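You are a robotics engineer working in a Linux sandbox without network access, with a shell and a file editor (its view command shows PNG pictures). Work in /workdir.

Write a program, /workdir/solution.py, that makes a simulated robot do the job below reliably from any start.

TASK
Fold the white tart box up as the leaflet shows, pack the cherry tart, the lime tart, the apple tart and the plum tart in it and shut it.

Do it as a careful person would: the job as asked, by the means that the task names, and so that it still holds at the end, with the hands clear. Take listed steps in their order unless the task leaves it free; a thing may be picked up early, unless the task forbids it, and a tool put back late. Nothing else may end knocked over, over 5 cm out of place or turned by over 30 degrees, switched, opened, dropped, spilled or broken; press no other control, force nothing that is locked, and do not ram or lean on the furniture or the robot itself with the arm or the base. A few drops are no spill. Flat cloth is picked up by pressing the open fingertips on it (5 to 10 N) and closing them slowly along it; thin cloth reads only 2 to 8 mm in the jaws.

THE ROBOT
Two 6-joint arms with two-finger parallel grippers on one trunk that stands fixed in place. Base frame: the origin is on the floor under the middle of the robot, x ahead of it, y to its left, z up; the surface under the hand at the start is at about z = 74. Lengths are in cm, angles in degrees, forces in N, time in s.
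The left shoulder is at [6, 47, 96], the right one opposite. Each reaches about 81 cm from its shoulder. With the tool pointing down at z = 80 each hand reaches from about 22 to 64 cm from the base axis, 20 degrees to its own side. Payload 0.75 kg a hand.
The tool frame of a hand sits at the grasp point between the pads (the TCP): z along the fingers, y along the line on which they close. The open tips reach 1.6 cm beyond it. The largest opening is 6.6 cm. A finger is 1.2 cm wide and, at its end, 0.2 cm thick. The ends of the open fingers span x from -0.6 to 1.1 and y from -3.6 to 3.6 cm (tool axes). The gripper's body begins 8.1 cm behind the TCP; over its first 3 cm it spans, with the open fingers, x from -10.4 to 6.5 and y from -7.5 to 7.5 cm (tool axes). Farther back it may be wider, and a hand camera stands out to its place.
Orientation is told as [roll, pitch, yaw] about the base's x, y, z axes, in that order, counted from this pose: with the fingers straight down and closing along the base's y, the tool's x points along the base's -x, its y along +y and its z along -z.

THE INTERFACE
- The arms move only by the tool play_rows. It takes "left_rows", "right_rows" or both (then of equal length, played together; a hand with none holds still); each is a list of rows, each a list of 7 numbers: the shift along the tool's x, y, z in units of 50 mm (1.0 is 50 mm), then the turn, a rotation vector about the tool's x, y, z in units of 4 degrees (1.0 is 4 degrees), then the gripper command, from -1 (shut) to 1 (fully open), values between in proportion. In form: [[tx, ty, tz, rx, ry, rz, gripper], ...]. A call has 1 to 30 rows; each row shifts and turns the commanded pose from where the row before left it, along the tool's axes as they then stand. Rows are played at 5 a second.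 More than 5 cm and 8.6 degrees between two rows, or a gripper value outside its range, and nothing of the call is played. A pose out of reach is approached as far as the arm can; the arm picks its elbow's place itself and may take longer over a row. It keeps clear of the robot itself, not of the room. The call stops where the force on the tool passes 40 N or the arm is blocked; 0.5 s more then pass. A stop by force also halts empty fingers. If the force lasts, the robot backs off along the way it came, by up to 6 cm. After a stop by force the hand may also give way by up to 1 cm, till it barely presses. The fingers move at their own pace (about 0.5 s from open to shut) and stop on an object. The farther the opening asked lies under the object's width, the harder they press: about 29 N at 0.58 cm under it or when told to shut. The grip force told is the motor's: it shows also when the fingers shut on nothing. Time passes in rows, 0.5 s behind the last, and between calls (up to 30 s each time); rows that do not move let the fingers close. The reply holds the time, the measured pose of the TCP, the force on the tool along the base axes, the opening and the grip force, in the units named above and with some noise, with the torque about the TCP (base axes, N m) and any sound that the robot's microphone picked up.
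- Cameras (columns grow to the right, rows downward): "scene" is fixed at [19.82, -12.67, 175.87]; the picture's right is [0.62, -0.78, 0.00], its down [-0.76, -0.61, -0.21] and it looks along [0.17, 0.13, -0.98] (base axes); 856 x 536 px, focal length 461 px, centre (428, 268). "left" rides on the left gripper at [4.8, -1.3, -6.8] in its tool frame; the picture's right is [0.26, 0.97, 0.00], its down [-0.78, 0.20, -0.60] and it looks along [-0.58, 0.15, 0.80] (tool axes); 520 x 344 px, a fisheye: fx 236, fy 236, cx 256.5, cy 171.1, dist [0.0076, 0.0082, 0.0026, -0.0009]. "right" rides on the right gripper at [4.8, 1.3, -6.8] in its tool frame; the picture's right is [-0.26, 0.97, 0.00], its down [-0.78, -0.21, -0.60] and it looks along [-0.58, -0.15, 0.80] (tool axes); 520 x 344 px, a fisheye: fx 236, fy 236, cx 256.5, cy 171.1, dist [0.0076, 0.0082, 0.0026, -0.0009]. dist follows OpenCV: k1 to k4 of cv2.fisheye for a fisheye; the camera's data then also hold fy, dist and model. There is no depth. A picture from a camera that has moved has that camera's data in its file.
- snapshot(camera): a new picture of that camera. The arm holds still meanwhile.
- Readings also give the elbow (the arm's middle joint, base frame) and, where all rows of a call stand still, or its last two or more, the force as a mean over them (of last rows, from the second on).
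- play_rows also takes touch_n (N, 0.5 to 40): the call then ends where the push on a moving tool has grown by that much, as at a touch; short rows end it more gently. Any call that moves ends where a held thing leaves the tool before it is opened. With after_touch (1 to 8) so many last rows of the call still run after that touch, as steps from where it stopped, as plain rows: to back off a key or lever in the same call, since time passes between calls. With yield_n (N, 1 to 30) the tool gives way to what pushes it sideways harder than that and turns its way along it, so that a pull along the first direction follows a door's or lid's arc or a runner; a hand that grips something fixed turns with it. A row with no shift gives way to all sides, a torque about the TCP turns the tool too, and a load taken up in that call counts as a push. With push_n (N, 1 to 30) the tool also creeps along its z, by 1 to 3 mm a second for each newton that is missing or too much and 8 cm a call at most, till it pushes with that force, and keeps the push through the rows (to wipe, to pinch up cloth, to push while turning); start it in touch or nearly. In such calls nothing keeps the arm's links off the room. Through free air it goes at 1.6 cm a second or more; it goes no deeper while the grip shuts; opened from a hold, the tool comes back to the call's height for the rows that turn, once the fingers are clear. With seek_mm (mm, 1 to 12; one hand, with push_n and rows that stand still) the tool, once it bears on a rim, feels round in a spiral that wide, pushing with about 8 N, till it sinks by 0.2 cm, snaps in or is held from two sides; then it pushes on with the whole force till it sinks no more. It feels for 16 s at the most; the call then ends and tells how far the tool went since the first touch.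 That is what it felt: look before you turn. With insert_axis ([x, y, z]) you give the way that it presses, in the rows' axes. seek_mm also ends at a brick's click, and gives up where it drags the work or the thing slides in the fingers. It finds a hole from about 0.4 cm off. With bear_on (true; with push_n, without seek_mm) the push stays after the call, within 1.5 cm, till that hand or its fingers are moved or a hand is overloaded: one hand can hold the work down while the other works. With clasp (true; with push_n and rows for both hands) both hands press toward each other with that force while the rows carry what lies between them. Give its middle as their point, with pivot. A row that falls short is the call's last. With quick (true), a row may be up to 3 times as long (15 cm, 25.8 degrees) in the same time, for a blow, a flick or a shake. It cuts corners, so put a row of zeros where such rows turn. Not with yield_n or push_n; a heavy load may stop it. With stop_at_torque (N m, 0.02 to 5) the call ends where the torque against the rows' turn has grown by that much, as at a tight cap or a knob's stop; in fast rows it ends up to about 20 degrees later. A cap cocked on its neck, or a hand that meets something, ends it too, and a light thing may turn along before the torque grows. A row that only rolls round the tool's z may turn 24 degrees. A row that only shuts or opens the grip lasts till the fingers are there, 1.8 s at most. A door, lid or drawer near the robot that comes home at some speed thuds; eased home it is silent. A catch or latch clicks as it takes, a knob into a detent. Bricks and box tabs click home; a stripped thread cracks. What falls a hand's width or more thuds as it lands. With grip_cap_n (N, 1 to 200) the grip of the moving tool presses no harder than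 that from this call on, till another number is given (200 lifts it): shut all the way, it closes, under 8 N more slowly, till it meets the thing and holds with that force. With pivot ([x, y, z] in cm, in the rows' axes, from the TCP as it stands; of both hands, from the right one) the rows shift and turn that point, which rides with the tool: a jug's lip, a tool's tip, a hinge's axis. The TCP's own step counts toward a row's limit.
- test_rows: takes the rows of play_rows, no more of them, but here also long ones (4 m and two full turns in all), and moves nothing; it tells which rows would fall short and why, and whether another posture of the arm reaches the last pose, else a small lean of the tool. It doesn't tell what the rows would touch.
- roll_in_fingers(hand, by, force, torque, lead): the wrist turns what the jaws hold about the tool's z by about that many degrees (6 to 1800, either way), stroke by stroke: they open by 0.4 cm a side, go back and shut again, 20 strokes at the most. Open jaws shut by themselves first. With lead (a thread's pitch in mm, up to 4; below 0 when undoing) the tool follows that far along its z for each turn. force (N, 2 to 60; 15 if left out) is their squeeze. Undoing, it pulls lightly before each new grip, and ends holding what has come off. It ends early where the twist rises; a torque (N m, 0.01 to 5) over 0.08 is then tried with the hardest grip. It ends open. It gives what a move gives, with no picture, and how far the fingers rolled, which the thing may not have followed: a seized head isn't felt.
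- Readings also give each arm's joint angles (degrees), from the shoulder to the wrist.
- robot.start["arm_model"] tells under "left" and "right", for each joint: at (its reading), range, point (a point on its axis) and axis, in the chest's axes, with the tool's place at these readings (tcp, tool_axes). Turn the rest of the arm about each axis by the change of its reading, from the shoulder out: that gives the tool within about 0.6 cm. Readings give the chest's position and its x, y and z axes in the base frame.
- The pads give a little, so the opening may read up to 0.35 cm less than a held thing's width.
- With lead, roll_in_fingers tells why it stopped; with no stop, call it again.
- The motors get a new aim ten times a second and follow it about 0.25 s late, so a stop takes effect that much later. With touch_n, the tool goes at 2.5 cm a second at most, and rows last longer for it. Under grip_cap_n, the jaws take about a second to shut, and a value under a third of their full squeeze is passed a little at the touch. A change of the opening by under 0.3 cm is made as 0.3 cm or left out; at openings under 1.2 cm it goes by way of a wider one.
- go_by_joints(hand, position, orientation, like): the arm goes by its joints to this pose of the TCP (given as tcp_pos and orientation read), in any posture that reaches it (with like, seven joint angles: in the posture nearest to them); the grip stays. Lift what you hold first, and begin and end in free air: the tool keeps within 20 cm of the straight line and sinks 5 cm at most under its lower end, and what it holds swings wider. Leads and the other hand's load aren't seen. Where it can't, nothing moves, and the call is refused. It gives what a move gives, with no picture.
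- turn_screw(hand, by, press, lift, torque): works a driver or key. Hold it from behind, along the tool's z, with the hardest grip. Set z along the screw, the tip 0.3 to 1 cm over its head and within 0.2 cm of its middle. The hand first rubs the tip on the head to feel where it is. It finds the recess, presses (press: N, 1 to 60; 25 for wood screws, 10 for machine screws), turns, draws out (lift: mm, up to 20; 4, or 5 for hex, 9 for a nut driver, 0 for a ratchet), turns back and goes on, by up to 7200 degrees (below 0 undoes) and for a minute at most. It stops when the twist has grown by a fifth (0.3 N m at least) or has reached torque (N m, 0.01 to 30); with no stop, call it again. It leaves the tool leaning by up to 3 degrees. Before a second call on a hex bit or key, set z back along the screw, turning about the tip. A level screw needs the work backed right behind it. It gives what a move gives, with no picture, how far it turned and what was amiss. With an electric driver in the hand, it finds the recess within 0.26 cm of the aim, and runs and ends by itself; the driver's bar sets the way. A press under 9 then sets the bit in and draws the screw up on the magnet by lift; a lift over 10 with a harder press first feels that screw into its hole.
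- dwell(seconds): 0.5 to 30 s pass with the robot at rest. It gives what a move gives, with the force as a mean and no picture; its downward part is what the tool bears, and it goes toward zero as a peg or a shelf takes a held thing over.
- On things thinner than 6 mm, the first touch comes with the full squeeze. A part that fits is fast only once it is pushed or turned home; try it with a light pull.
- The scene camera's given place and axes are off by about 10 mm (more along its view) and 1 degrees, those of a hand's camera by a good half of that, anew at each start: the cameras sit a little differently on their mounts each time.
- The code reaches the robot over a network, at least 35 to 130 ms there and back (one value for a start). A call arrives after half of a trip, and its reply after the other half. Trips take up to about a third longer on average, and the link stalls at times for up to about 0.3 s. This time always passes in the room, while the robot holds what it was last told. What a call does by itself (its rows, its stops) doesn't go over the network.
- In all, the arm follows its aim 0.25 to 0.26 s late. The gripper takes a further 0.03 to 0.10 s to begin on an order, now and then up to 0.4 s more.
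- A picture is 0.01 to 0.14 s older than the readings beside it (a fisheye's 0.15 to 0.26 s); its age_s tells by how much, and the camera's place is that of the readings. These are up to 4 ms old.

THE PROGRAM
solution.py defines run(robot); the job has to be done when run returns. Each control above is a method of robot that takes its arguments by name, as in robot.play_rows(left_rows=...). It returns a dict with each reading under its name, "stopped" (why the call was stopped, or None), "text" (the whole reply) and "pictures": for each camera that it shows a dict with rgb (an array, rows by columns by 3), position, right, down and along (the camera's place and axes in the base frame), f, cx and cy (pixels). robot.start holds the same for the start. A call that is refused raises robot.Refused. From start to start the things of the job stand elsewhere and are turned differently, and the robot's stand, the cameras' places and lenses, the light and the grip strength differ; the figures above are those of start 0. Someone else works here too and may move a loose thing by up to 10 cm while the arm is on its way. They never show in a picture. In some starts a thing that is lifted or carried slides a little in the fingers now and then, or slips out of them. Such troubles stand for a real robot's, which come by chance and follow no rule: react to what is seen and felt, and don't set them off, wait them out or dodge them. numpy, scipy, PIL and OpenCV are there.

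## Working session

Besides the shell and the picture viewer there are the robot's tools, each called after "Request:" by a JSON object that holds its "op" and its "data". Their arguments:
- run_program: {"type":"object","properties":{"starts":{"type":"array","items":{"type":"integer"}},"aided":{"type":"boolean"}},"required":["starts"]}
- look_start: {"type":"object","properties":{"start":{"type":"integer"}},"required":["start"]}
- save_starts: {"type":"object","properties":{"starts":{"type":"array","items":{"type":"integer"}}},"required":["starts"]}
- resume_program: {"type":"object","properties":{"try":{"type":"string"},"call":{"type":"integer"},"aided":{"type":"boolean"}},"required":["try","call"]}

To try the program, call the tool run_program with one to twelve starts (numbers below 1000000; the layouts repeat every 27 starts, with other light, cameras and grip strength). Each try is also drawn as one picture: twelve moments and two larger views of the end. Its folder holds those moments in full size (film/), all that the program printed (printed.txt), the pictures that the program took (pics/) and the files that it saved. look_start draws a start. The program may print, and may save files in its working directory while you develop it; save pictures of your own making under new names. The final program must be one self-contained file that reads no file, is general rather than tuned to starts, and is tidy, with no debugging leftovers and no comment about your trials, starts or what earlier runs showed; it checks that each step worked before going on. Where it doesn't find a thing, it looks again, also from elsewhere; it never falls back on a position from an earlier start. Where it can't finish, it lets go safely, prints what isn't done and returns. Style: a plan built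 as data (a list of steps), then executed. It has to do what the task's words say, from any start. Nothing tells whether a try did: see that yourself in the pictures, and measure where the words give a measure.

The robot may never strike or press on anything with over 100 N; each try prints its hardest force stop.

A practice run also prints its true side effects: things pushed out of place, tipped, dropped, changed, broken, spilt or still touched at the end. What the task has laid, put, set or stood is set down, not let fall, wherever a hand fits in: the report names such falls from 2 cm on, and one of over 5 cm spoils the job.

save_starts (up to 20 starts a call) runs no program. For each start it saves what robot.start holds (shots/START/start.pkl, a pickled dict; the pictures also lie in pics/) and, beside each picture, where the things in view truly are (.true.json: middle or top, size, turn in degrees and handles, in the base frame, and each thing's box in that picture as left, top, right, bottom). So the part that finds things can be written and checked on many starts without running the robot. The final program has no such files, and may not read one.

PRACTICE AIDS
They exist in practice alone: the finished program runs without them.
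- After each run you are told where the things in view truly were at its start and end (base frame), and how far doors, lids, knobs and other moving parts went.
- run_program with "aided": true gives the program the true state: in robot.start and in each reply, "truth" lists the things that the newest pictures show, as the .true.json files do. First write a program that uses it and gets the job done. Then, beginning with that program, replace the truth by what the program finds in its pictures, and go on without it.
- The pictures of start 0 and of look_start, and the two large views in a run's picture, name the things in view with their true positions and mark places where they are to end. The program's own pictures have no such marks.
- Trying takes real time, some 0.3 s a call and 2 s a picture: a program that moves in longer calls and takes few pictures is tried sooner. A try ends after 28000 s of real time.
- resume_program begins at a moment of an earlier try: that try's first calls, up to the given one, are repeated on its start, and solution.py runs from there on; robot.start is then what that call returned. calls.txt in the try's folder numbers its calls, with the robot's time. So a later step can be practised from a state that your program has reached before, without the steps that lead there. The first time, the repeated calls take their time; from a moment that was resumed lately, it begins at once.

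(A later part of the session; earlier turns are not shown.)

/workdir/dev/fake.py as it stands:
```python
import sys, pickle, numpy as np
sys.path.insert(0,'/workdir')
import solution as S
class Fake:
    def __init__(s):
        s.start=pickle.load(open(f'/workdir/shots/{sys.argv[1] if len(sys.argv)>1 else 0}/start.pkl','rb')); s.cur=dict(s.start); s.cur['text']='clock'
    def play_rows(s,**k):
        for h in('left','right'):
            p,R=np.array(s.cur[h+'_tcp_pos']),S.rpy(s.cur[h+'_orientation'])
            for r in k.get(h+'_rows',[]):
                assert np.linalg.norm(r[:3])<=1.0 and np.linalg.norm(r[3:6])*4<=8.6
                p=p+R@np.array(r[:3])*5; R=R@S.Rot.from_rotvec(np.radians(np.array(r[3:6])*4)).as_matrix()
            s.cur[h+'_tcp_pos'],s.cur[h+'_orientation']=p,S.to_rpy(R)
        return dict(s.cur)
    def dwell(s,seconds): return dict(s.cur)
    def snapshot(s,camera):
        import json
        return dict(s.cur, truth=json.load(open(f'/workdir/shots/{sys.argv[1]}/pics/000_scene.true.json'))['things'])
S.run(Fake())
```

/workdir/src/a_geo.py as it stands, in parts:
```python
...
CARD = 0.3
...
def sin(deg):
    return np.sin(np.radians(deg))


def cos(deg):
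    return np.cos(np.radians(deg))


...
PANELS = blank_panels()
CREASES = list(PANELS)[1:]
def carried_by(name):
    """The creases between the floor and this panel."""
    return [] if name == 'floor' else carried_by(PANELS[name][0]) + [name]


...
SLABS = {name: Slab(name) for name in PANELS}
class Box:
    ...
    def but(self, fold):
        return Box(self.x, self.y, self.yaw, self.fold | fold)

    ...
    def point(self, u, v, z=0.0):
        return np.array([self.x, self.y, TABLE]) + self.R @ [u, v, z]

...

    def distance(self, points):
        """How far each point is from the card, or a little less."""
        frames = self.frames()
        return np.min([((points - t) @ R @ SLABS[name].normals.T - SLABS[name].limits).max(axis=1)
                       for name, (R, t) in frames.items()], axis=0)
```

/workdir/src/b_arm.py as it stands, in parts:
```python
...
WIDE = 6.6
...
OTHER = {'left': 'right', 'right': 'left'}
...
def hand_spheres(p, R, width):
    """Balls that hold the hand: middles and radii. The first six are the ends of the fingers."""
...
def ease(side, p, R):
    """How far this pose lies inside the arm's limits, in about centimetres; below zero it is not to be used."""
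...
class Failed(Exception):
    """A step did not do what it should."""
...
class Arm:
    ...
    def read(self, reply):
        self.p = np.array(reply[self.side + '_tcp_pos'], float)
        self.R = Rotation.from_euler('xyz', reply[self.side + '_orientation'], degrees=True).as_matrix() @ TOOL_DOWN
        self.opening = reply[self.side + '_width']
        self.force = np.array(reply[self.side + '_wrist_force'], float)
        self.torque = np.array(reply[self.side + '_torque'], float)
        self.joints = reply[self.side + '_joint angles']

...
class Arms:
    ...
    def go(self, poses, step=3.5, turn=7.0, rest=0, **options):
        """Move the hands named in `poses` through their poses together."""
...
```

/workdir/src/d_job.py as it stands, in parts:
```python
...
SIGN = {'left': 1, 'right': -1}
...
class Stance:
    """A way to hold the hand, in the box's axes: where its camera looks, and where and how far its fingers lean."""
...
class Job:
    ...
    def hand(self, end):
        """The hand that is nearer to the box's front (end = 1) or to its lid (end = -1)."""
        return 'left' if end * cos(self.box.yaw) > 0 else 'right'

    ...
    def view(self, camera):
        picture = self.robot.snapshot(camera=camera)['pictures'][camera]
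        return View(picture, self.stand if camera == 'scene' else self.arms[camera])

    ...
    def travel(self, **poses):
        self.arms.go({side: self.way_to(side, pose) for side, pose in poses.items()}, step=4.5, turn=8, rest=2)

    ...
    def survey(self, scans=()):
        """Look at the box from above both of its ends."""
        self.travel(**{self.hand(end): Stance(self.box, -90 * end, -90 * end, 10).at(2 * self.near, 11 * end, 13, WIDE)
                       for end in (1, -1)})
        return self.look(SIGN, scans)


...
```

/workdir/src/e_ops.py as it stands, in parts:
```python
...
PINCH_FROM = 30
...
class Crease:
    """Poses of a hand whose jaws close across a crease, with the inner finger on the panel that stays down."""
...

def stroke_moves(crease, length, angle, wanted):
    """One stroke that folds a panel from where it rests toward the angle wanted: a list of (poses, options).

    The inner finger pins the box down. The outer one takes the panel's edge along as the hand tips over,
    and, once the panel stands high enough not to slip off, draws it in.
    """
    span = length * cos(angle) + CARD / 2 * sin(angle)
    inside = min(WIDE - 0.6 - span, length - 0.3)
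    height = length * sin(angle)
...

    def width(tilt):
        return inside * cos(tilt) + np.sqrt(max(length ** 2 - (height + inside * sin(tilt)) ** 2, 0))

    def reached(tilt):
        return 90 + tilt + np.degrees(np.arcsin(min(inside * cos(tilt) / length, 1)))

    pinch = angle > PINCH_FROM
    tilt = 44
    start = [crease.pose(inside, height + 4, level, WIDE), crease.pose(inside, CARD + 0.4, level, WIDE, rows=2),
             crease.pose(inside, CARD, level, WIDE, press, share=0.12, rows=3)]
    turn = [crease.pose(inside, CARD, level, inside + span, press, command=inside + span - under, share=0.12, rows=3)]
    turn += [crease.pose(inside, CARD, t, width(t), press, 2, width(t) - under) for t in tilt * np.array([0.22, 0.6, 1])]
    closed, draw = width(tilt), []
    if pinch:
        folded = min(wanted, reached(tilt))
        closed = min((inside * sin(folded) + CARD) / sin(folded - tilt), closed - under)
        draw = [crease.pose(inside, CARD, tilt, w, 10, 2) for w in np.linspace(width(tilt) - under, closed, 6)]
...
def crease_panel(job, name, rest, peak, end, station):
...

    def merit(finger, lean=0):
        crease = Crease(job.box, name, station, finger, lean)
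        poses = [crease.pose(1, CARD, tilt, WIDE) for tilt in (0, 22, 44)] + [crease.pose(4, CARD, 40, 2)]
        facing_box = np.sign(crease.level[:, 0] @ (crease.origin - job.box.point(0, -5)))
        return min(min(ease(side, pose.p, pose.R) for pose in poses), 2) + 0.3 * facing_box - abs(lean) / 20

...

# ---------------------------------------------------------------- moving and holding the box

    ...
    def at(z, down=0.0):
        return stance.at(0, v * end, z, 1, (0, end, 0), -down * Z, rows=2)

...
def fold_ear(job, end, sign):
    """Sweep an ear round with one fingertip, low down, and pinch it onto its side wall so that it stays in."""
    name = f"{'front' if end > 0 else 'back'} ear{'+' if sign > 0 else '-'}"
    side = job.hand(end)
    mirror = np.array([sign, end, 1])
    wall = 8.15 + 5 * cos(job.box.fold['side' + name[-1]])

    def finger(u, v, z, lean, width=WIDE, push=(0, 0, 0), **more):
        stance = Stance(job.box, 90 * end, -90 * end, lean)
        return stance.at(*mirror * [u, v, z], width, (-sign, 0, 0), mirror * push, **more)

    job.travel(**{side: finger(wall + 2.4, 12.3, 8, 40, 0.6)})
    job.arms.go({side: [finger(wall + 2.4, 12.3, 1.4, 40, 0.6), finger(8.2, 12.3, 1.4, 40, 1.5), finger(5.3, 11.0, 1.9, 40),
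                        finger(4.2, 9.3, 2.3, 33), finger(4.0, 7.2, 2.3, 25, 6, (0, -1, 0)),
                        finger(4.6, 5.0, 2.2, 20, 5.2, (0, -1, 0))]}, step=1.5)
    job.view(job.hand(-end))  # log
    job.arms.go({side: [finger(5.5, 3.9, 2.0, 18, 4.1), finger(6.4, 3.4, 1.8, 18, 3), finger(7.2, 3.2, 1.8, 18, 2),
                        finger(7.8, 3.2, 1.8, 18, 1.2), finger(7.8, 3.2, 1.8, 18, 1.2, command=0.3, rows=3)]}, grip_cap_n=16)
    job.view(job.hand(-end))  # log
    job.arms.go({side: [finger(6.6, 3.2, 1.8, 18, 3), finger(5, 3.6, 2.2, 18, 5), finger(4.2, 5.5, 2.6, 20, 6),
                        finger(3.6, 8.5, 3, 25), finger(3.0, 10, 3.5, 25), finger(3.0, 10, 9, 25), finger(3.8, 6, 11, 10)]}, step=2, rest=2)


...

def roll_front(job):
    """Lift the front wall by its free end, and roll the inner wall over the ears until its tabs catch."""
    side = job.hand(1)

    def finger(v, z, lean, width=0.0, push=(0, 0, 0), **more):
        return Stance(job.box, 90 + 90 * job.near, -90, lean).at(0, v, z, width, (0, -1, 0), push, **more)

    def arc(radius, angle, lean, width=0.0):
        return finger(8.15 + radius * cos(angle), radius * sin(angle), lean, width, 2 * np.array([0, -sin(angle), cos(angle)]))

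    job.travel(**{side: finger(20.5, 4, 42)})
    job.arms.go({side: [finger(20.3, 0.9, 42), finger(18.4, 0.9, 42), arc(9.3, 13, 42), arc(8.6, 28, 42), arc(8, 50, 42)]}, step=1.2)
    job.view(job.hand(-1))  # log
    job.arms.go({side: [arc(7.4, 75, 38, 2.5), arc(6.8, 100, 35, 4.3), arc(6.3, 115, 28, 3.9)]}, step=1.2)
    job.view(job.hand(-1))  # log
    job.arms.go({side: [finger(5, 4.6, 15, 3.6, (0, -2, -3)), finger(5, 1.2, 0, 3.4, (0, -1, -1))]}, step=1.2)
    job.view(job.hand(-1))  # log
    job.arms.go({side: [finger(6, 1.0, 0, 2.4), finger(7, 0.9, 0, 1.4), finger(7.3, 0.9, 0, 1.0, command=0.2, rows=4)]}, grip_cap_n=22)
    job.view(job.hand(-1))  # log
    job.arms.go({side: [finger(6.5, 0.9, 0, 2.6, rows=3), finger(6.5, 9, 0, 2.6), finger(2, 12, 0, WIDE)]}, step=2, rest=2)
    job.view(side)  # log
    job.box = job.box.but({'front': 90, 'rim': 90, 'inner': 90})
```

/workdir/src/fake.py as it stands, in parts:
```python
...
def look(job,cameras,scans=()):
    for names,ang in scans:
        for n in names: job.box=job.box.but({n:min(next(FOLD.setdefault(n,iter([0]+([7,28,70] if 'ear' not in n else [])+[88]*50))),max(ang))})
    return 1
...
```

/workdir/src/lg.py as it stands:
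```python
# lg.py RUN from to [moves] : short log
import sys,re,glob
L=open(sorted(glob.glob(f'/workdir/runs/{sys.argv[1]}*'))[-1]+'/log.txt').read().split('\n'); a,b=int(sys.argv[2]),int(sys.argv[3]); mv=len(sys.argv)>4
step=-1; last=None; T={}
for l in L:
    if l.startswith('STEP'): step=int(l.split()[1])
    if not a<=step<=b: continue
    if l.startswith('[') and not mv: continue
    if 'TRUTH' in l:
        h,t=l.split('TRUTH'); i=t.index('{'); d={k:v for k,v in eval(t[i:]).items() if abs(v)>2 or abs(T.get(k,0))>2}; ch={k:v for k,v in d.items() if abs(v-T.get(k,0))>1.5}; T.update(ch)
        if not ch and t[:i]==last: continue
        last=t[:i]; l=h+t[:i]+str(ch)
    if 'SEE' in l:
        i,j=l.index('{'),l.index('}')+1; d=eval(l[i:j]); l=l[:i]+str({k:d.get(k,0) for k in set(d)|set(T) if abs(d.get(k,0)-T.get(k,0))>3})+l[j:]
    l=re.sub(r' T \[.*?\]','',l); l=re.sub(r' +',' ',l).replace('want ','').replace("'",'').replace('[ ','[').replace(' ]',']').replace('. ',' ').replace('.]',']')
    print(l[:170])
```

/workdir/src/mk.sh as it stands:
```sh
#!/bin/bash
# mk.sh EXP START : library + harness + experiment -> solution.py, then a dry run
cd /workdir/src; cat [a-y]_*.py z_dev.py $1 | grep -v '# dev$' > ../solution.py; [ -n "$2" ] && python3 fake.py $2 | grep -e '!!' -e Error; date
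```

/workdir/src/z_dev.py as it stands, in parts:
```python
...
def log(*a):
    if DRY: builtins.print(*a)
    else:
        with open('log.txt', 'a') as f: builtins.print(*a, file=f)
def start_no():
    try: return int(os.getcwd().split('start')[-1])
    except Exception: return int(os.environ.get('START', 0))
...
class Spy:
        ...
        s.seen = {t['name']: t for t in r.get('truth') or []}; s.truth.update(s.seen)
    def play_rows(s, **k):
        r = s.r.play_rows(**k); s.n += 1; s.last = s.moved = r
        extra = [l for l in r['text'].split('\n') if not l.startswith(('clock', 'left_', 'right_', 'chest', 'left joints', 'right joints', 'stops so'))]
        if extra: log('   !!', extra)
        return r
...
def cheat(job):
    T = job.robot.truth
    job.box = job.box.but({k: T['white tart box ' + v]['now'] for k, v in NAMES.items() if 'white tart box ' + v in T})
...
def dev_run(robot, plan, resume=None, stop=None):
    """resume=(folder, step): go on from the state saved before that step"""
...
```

```bash
cd /workdir/src && python3 - <<'E'
s=open('a_geo.py').read()
s=s.replace('''    def distance(self, points):
        """How far each point is from the card, or a little less."""
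        frames = self.frames()
        return np.min([((points - t) @ R @ SLABS[name].normals.T - SLABS[name].limits).max(axis=1)
                       for name, (R, t) in frames.items()], axis=0)''','''    def distance(self, points, names=PANELS):
        """How far each point is from these panels, or a little less."""
        return np.min([((points - t) @ R @ SLABS[name].normals.T - SLABS[name].limits).max(axis=1)
                       for name, (R, t) in self.frames().items() if name in names], axis=0)''')
open('a_geo.py','w').write(s)
s=open('e_ops.py').read()
s=s.replace("def stroke_moves(crease, length, angle, wanted):","def stroke_moves(crease, length, angle, wanted, tilt):").replace("    tilt = 44\n","")
a=s.index("    def merit("); b=s.index("# ---------------------------------------------------------------- moving and")
s=s[:a]+'''    standing = [other for other in CREASES if name not in carried_by(other)
                and sum(job.box.fold[crease] for crease in carried_by(other)) > 20]

    def merit(finger, lean=0, tilt=40, insides=(1, 4)):
        crease = Crease(job.box, name, station, finger, lean)
        least = 1.5
        for pose in [crease.pose(insides[0], CARD, 0, WIDE), crease.pose(insides[0], CARD, tilt, 5),
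                     crease.pose(insides[1], CARD, tilt, 1.5)]:
            middles, radii = hand_spheres(pose.p, pose.R, pose.width)
            room = (job.box.distance(middles, standing) - radii).min() + 0.7 if standing else np.inf
            least = min(least, ease(side, pose.p, pose.R), room)
        facing_box = np.sign(crease.level[:, 0] @ (crease.origin - job.box.point(0, -5)))
        return least + 0.3 * facing_box - abs(lean) / 20 + tilt / 12

    finger = max((1, -1), key=merit)
    job.park(OTHER[side])
    job.travel(**{side: Crease(job.box, name, station, finger).pose(9, 11, 0, WIDE)})
    for _ in range(8):
        job.look(SIGN, [([name], np.arange(0, 100, 3))])
        angle = job.box.fold[name]
        if angle > rest:
            return
        inside = min(WIDE - 0.6 - length * cos(angle), length)
        leans = (-18, -9, 0, 9, 18) if angle > PINCH_FROM else (0,)
        lean, tilt = max(((lean, tilt) for lean in leans for tilt in (32, 36, 40, 44)),
                         key=lambda choice: merit(finger, *choice, (inside, inside)))
        log('   stroke', finger, lean, tilt)  # log
        for poses, options in stroke_moves(Crease(job.box, name, station, finger, lean), length, angle, peak, tilt):
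            if poses:
                job.arms.go({side: poses}, **options)
            if poses and options.get('grip_cap_n') == 14: job.view(OTHER[side])  # log
    raise Failed(f'the {name} would not fold')


'''+s[b:]
s=s.replace("""    job.arms.go({side: [finger(6.6, 3.2, 1.8, 18, 3), finger(5, 3.6, 2.2, 18, 5), finger(4.2, 5.5, 2.6, 20, 6),
                        finger(3.6, 8.5, 3, 25), finger(3.0, 10, 3.5, 25), finger(3.0, 10, 9, 25), finger(3.8, 6, 11, 10)]}, step=2, rest=2)""",
"""    job.arms.go({side: [finger(6.4, 3.2, 1.8, 18, 2.1, rows=2), finger(4.8, 3.6, 2.2, 18, 3.6, rows=2), finger(3.6, 5, 2.8, 18, 4.7, rows=2),
                        finger(1.8, 6, 3.3, 18, 6.4, rows=3), finger(1.8, 6, 3.3, 18, 6.4), finger(2.2, 6.5, 5, 18), finger(2.5, 7, 10, 10)]}, step=2, rest=2)""")
a=s.index("def roll_front")
s=s[:a]+'''def roll_front(job):
    """Raise the front wall with the outer finger, and roll the inner wall down over the ears with the other."""
    side = job.hand(1)

    def finger(which, v, z, lean, width, push=(0, 0, 0), **more):
        return Stance(job.box, 90 + 90 * job.near, -90, lean).at(0, v, z, width, (0, which, 0), push, **more)

    def lifting(radius, angle):
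        return finger(1, 8.15 + radius * cos(angle), radius * sin(angle), 42, WIDE, (0, -1.5, 1))

    def rolling(v, z, lean, push, outside=8.45):
        return finger(-1, v, z, lean, (outside - v) / cos(lean), push)

    job.travel(**{side: finger(1, 17, 7, 42, WIDE)})
    job.arms.go({side: [finger(1, 15.8, 1.3, 42, WIDE), lifting(6.1, 14), lifting(5.9, 30), lifting(5.4, 48)]}, step=1.2)
    job.view(job.hand(-1))  # log
    job.arms.go({side: [lifting(4.4, 66), lifting(3.8, 80)]}, step=1.2)
    job.view(job.hand(-1))  # log
    job.arms.go({side: [rolling(4.4, 7.0, 35, (0, 0, 0), 8.7), rolling(4.4, 5.4, 22, (0, 0, -1), 8.6), rolling(4.9, 3.8, 10, (0, 1, -3))]}, step=1, grip_cap_n=20)
    job.view(job.hand(-1))  # log
    job.arms.go({side: [rolling(5.9, 2.5, 3, (0, 1, -3)), rolling(6.8, 1.9, 0, (0, 0, -2))]}, step=0.7)
    job.view(job.hand(-1))  # log
    job.arms.go({side: [finger(-1, 7.3, 1.5, 0, 1.0, (0, 0, -3), command=0.3, rows=5)]}, grip_cap_n=22)
    job.view(job.hand(-1))  # log
    job.arms.go({side: [finger(-1, 6.5, 1.5, 0, 2.6, rows=3), finger(-1, 6.5, 9, 0, 2.6)]}, step=2, rest=2)
    job.view(side)  # log
    job.box = job.box.but({'front': 90, 'rim': 90, 'inner': 90})
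'''
open('e_ops.py','w').write(s)
s=open('z_dev.py').read()
s=s.replace("    def play_rows(s, **k):\n        r = s.r.play_rows(**k); s.n += 1; s.last = s.moved = r\n","    def play_rows(s, **k):\n        r = s.r.play_rows(**k); s.n += 1; s.last = s.moved = r\n")
open('z_dev.py','w').write(s)
E
cat > x6.py <<'E'
def park(job, end): job.park(job.hand(end))
def peek(job): cheat(job); job.survey(); job.view('scene')
PLAN = [None] * 5 + [(fold_ears, 1), (fold_ears, -1), (crease_panel, 'inner', 64, 160, 1, 0), (park, 1), (hold, -1, 5.5, 30), (roll_front,), (peek,)]
_attempt = attempt
def attempt(job, step, *a): (step(job, *a) if step is roll_front else _attempt(job, step, *a))
def run(robot): dev_run(robot, PLAN, (f'035_start{start_no()}', 5))
E
./mk.sh x6.py 19; python3 fake.py 19 | grep stroke; grep "STEP 5" ../runs/035_start{16,19}/log.txt
```

```text
!! sim time 140.00000000000006
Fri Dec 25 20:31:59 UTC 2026
   stroke -1 0 36
   stroke -1 0 36
   stroke -1 0 32
../runs/035_start16/log.txt:STEP 5 after call 93 t=165 fold_ears [1]
../runs/035_start19/log.txt:STEP 5 after call 94 t=168 fold_ears [1]
```

Request:
{"op": "resume_program", "data": {"try": "035_start19", "call": 94, "aided": true}}

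```text
start 19: the program ran to its end; ended at 353 s after 92 calls; force stops 0; side effects: none; picture: runs/037_start19/film.png
truly, at the start (base frame, cm): white tart box middle [46.2, 0.7, 74.1], turned 179.0 degrees; cherry tart middle [32.0, 30.9, 74.9], turned 63.0 degrees; white tart box inside top [46.2, 0.5, 74.3], turned 179.0 degrees; lime tart middle [30.0, -32.7, 74.9], turned 111.0 degrees; apple tart middle [50.0, 27.5, 74.9], turned 12.0 degrees; plum tart middle [62.6, -31.4, 74.9], turned 45.0 degrees; white tart box right back ear middle [35.3, -9.8, 74.1], turned to 0.0 degrees (shut 90.0, open 0.0); white tart box right front ear middle [35.7, 11.7, 74.1], turned to -0.0 degrees (shut 90.0, open 0.0); white tart box right lid wing middle [36.1, -20.4, 74.1], turned to 0.0 degrees (shut 90.0, open 0.0); white tart box back wall middle [46.0, -10.0, 74.1], turned to -0.0 degrees (shut 90.0, open 0.0); white tart box right side middle [35.5, 0.9, 74.1], turned to -0.0 degrees (shut 90.0, open 0.0); white tart box lid middle [45.7, -20.2, 74.1], turned to 0.0 degrees (shut 90.0, open 0.0); white tart box inner wall middle [46.6, 17.1, 74.1], turned to 0.0 degrees (shut 90.0, open 0.0); white tart box wall top middle [46.5, 14.3, 74.1], turned to -0.0 degrees (shut 90.0, open 0.0); white tart box front wall middle [46.4, 11.4, 74.1], turned to -0.0 degrees (shut 90.0, open 0.0); white tart box lid flap middle [45.5, -30.0, 74.1], turned to 0.0 degrees (shut 90.0, open 0.0)
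truly, at the end (base frame, cm): white tart box middle [40.2, -2.1, 74.2], turned 175.0 degrees; cherry tart middle [32.0, 30.9, 74.9], turned 63.0 degrees; white tart box inside top [40.1, -2.2, 74.3], turned 175.0 degrees; lime tart middle [28.5, -33.0, 74.9], turned 111.0 degrees; apple tart middle [50.0, 27.5, 74.9], turned 12.0 degrees; plum tart middle [62.6, -31.4, 74.9], turned 45.0 degrees; white tart box right front ear middle [35.4, 6.0, 77.0], turned to 93.7 degrees (shut 90.0, open 0.0); white tart box left front ear middle [46.4, 5.1, 77.1], turned to 92.2 degrees (shut 90.0, open 0.0); white tart box inner wall middle [41.5, 12.4, 76.6], turned to 73.4 degrees (shut 90.0, open 0.0); white tart box front wall middle [41.1, 8.6, 74.2], turned to -0.0 degrees (shut 90.0, open 0.0); white tart box wall top middle [41.4, 11.5, 74.2], turned to 3.0 degrees (shut 90.0, open 0.0); white tart box right side middle [31.8, -1.3, 76.7], turned to 84.7 degrees (shut 90.0, open 0.0); white tart box left side middle [48.6, -2.8, 76.7], turned to 82.5 degrees (shut 90.0, open 0.0); white tart box right back ear middle [33.9, -9.2, 77.0], turned to 93.5 degrees (shut 90.0, open 0.0); white tart box left back ear middle [45.1, -10.3, 77.0], turned to 92.1 degrees (shut 90.0, open 0.0); white tart box back wall middle [39.2, -12.7, 74.1], turned to 0.0 degrees (shut 90.0, open 0.0)
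truly, parts that move: white tart box right back ear turns from 90 (shut) to 0 (open) degrees: 0 at the start, -29.7 to 172 on the way, 93.5 at the end; white tart box right front ear turns from 90 (shut) to 0 (open) degrees: -0 at the start, -29.4 to 172 on the way, 93.7 at the end; white tart box right lid wing turns from 90 (shut) to 0 (open) degrees: 0 at the start, 0 to 0.5 on the way, 0.4 at the end; white tart box back wall turns from 90 (shut) to 0 (open) degrees: -0 at the start, -0.1 to 0.3 on the way, 0 at the end; white tart box right side turns from 90 (shut) to 0 (open) degrees: -0 at the start, -0 to 149.1 on the way, 84.7 at the end; white tart box lid turns from 90 (shut) to 0 (open) degrees: 0 at the start, -0.3 to 0.1 on the way, 0 at the end; white tart box inner wall turns from 90 (shut) to 0 (open) degrees: 0 at the start, 0 to 140.2 on the way, 73.4 at the end; white tart box wall top turns from 90 (shut) to 0 (open) degrees: -0 at the start, -0 to 14.7 on the way, 3 at the end
FAILED the inner would not fold
```

```bash
cd /workdir/src; python3 lg.py 037_start19 5 7 | cut -c1-200;  python3 lg.py 037_start19 10 12 1 | cut -c1-200
```

```text
STEP 5 after call 94 t=168 fold_ears [1]
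 [96] left ([41.6, 1.2, 74.2], 2.0, 0) {side-: 85.5, front ear+: -3.1, front ear-: -10.0, back ear+: -3.0, back ear-: -10.1}
 SEE [41.72 1.57 2.34] {back ear-: 0, side+: 79.5} 0.9
 [103] right ([41.6, 1.2, 74.1], 2.0, 0) {side+: 80.2, front ear+: 135.4}
 [105] right ([41.6, 1.2, 74.1], 2.0, 0) {side+: 82.7, front ear+: 172.0}
 [109] right ([41.6, 1.2, 74.1], 2.0, 0) {side-: 83.2, front ear+: 92.7, front ear-: 135.2}
 [111] right ([41.6, 1.2, 74.1], 2.0, 0) {front ear-: 172.0}
 [114] left ([41.4, 0.9, 74.1], 2.0, 0) {side-: 85.7, front ear-: 93.5}
 SEE [41.58 1.21 2.23] {front ear+: 96.0, back ear-: 0} 0.85
STEP 6 after call 115 t=217 fold_ears [-1]
 SEE [41.57 1.25 2.17] {front ear+: 96.2} 0.87
 [124] left ([41.4, 0.9, 74.1], 2.0, 0) {side+: 80.2, back ear+: 136.2}
 [126] left ([41.5, 0.9, 74.1], 2.0, 0) {side+: 83.6, back ear+: 172.0}
 [130] left ([41.3, 0.9, 74.1], 1.0, 0) {side-: 83.9, back ear+: 92.5, back ear-: 138.7}
 [132] left ([41.3, 0.9, 74.1], 1.0, 0) {back ear-: 172.0}
 [135] left ([41.1, 1.2, 74.2], 1.0, 0) {side-: 86.0, back ear-: 93.9}
 SEE [41.25 1.46 1.45] {front ear+: 96.3} 0.84
STEP 7 after call 136 t=261 crease_panel [inner, 64, 160, 1, 0]
 SEE [41.27 1.36 1.66] {} 0.94
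 stroke 1 0 36
 [144] left ([40.9, 0.8, 74.2], 0.0, 0) {inner: 6.4}
 SEE [41.04 0.93 0.45] {} 0.92
 stroke 1 0 36
 [149] left ([40.7, 0.5, 74.2], -1.0, 0) {inner: 10.8}
 SEE [40.85 0.66 -0.45] {} 0.94
 stroke 1 0 36
 [154] left ([40.5, 0.1, 74.2], -2.0, 0) {inner: 16.5}
 SEE [40.66 0.23 -2.09] {} 0.93
 stroke 1 0 36
 [159] left ([40.2, -0.3, 74.2], -4.0, 0) {rim: 2.1, inner: 20.8}
 SEE [40.4 -0.11 -3.4] {inner: 23.9} 0.92
 stroke 1 0 32
 [164] left ([40.3, -0.5, 74.2], -4.0, 0) {inner: 24.2}
 SEE [40.52 -0.37 -3.52] {inner: 28.0} 0.92
 stroke 1 0 32
 [169] left ([40.5, -0.9, 74.2], -4.0, 0) {inner: 28.4}
 SEE [40.6 -0.67 -3.6] {inner: 31.9} 0.93
 stroke 1 0 32
 [174] right ([40.5, -1.0, 74.1], -4.0, 0) {rim: 9.9, inner: 111.1, front ear-: 100.0}
 [176] left ([40.5, -1.5, 74.1], -3.0, 0) {rim: 3.0, inner: 56.2, front ear-: 93.7}
 SEE [40.62 -1.28 -3.15] {} 0.91
 stroke 1 9 32
 [181] right ([40.5, -1.8, 74.1], -4.0, 0) {rim: 11.4, inner: 140.2, front ear-: 119.6}
 RETRY the inner would not fold
FAILED the inner would not fold
```

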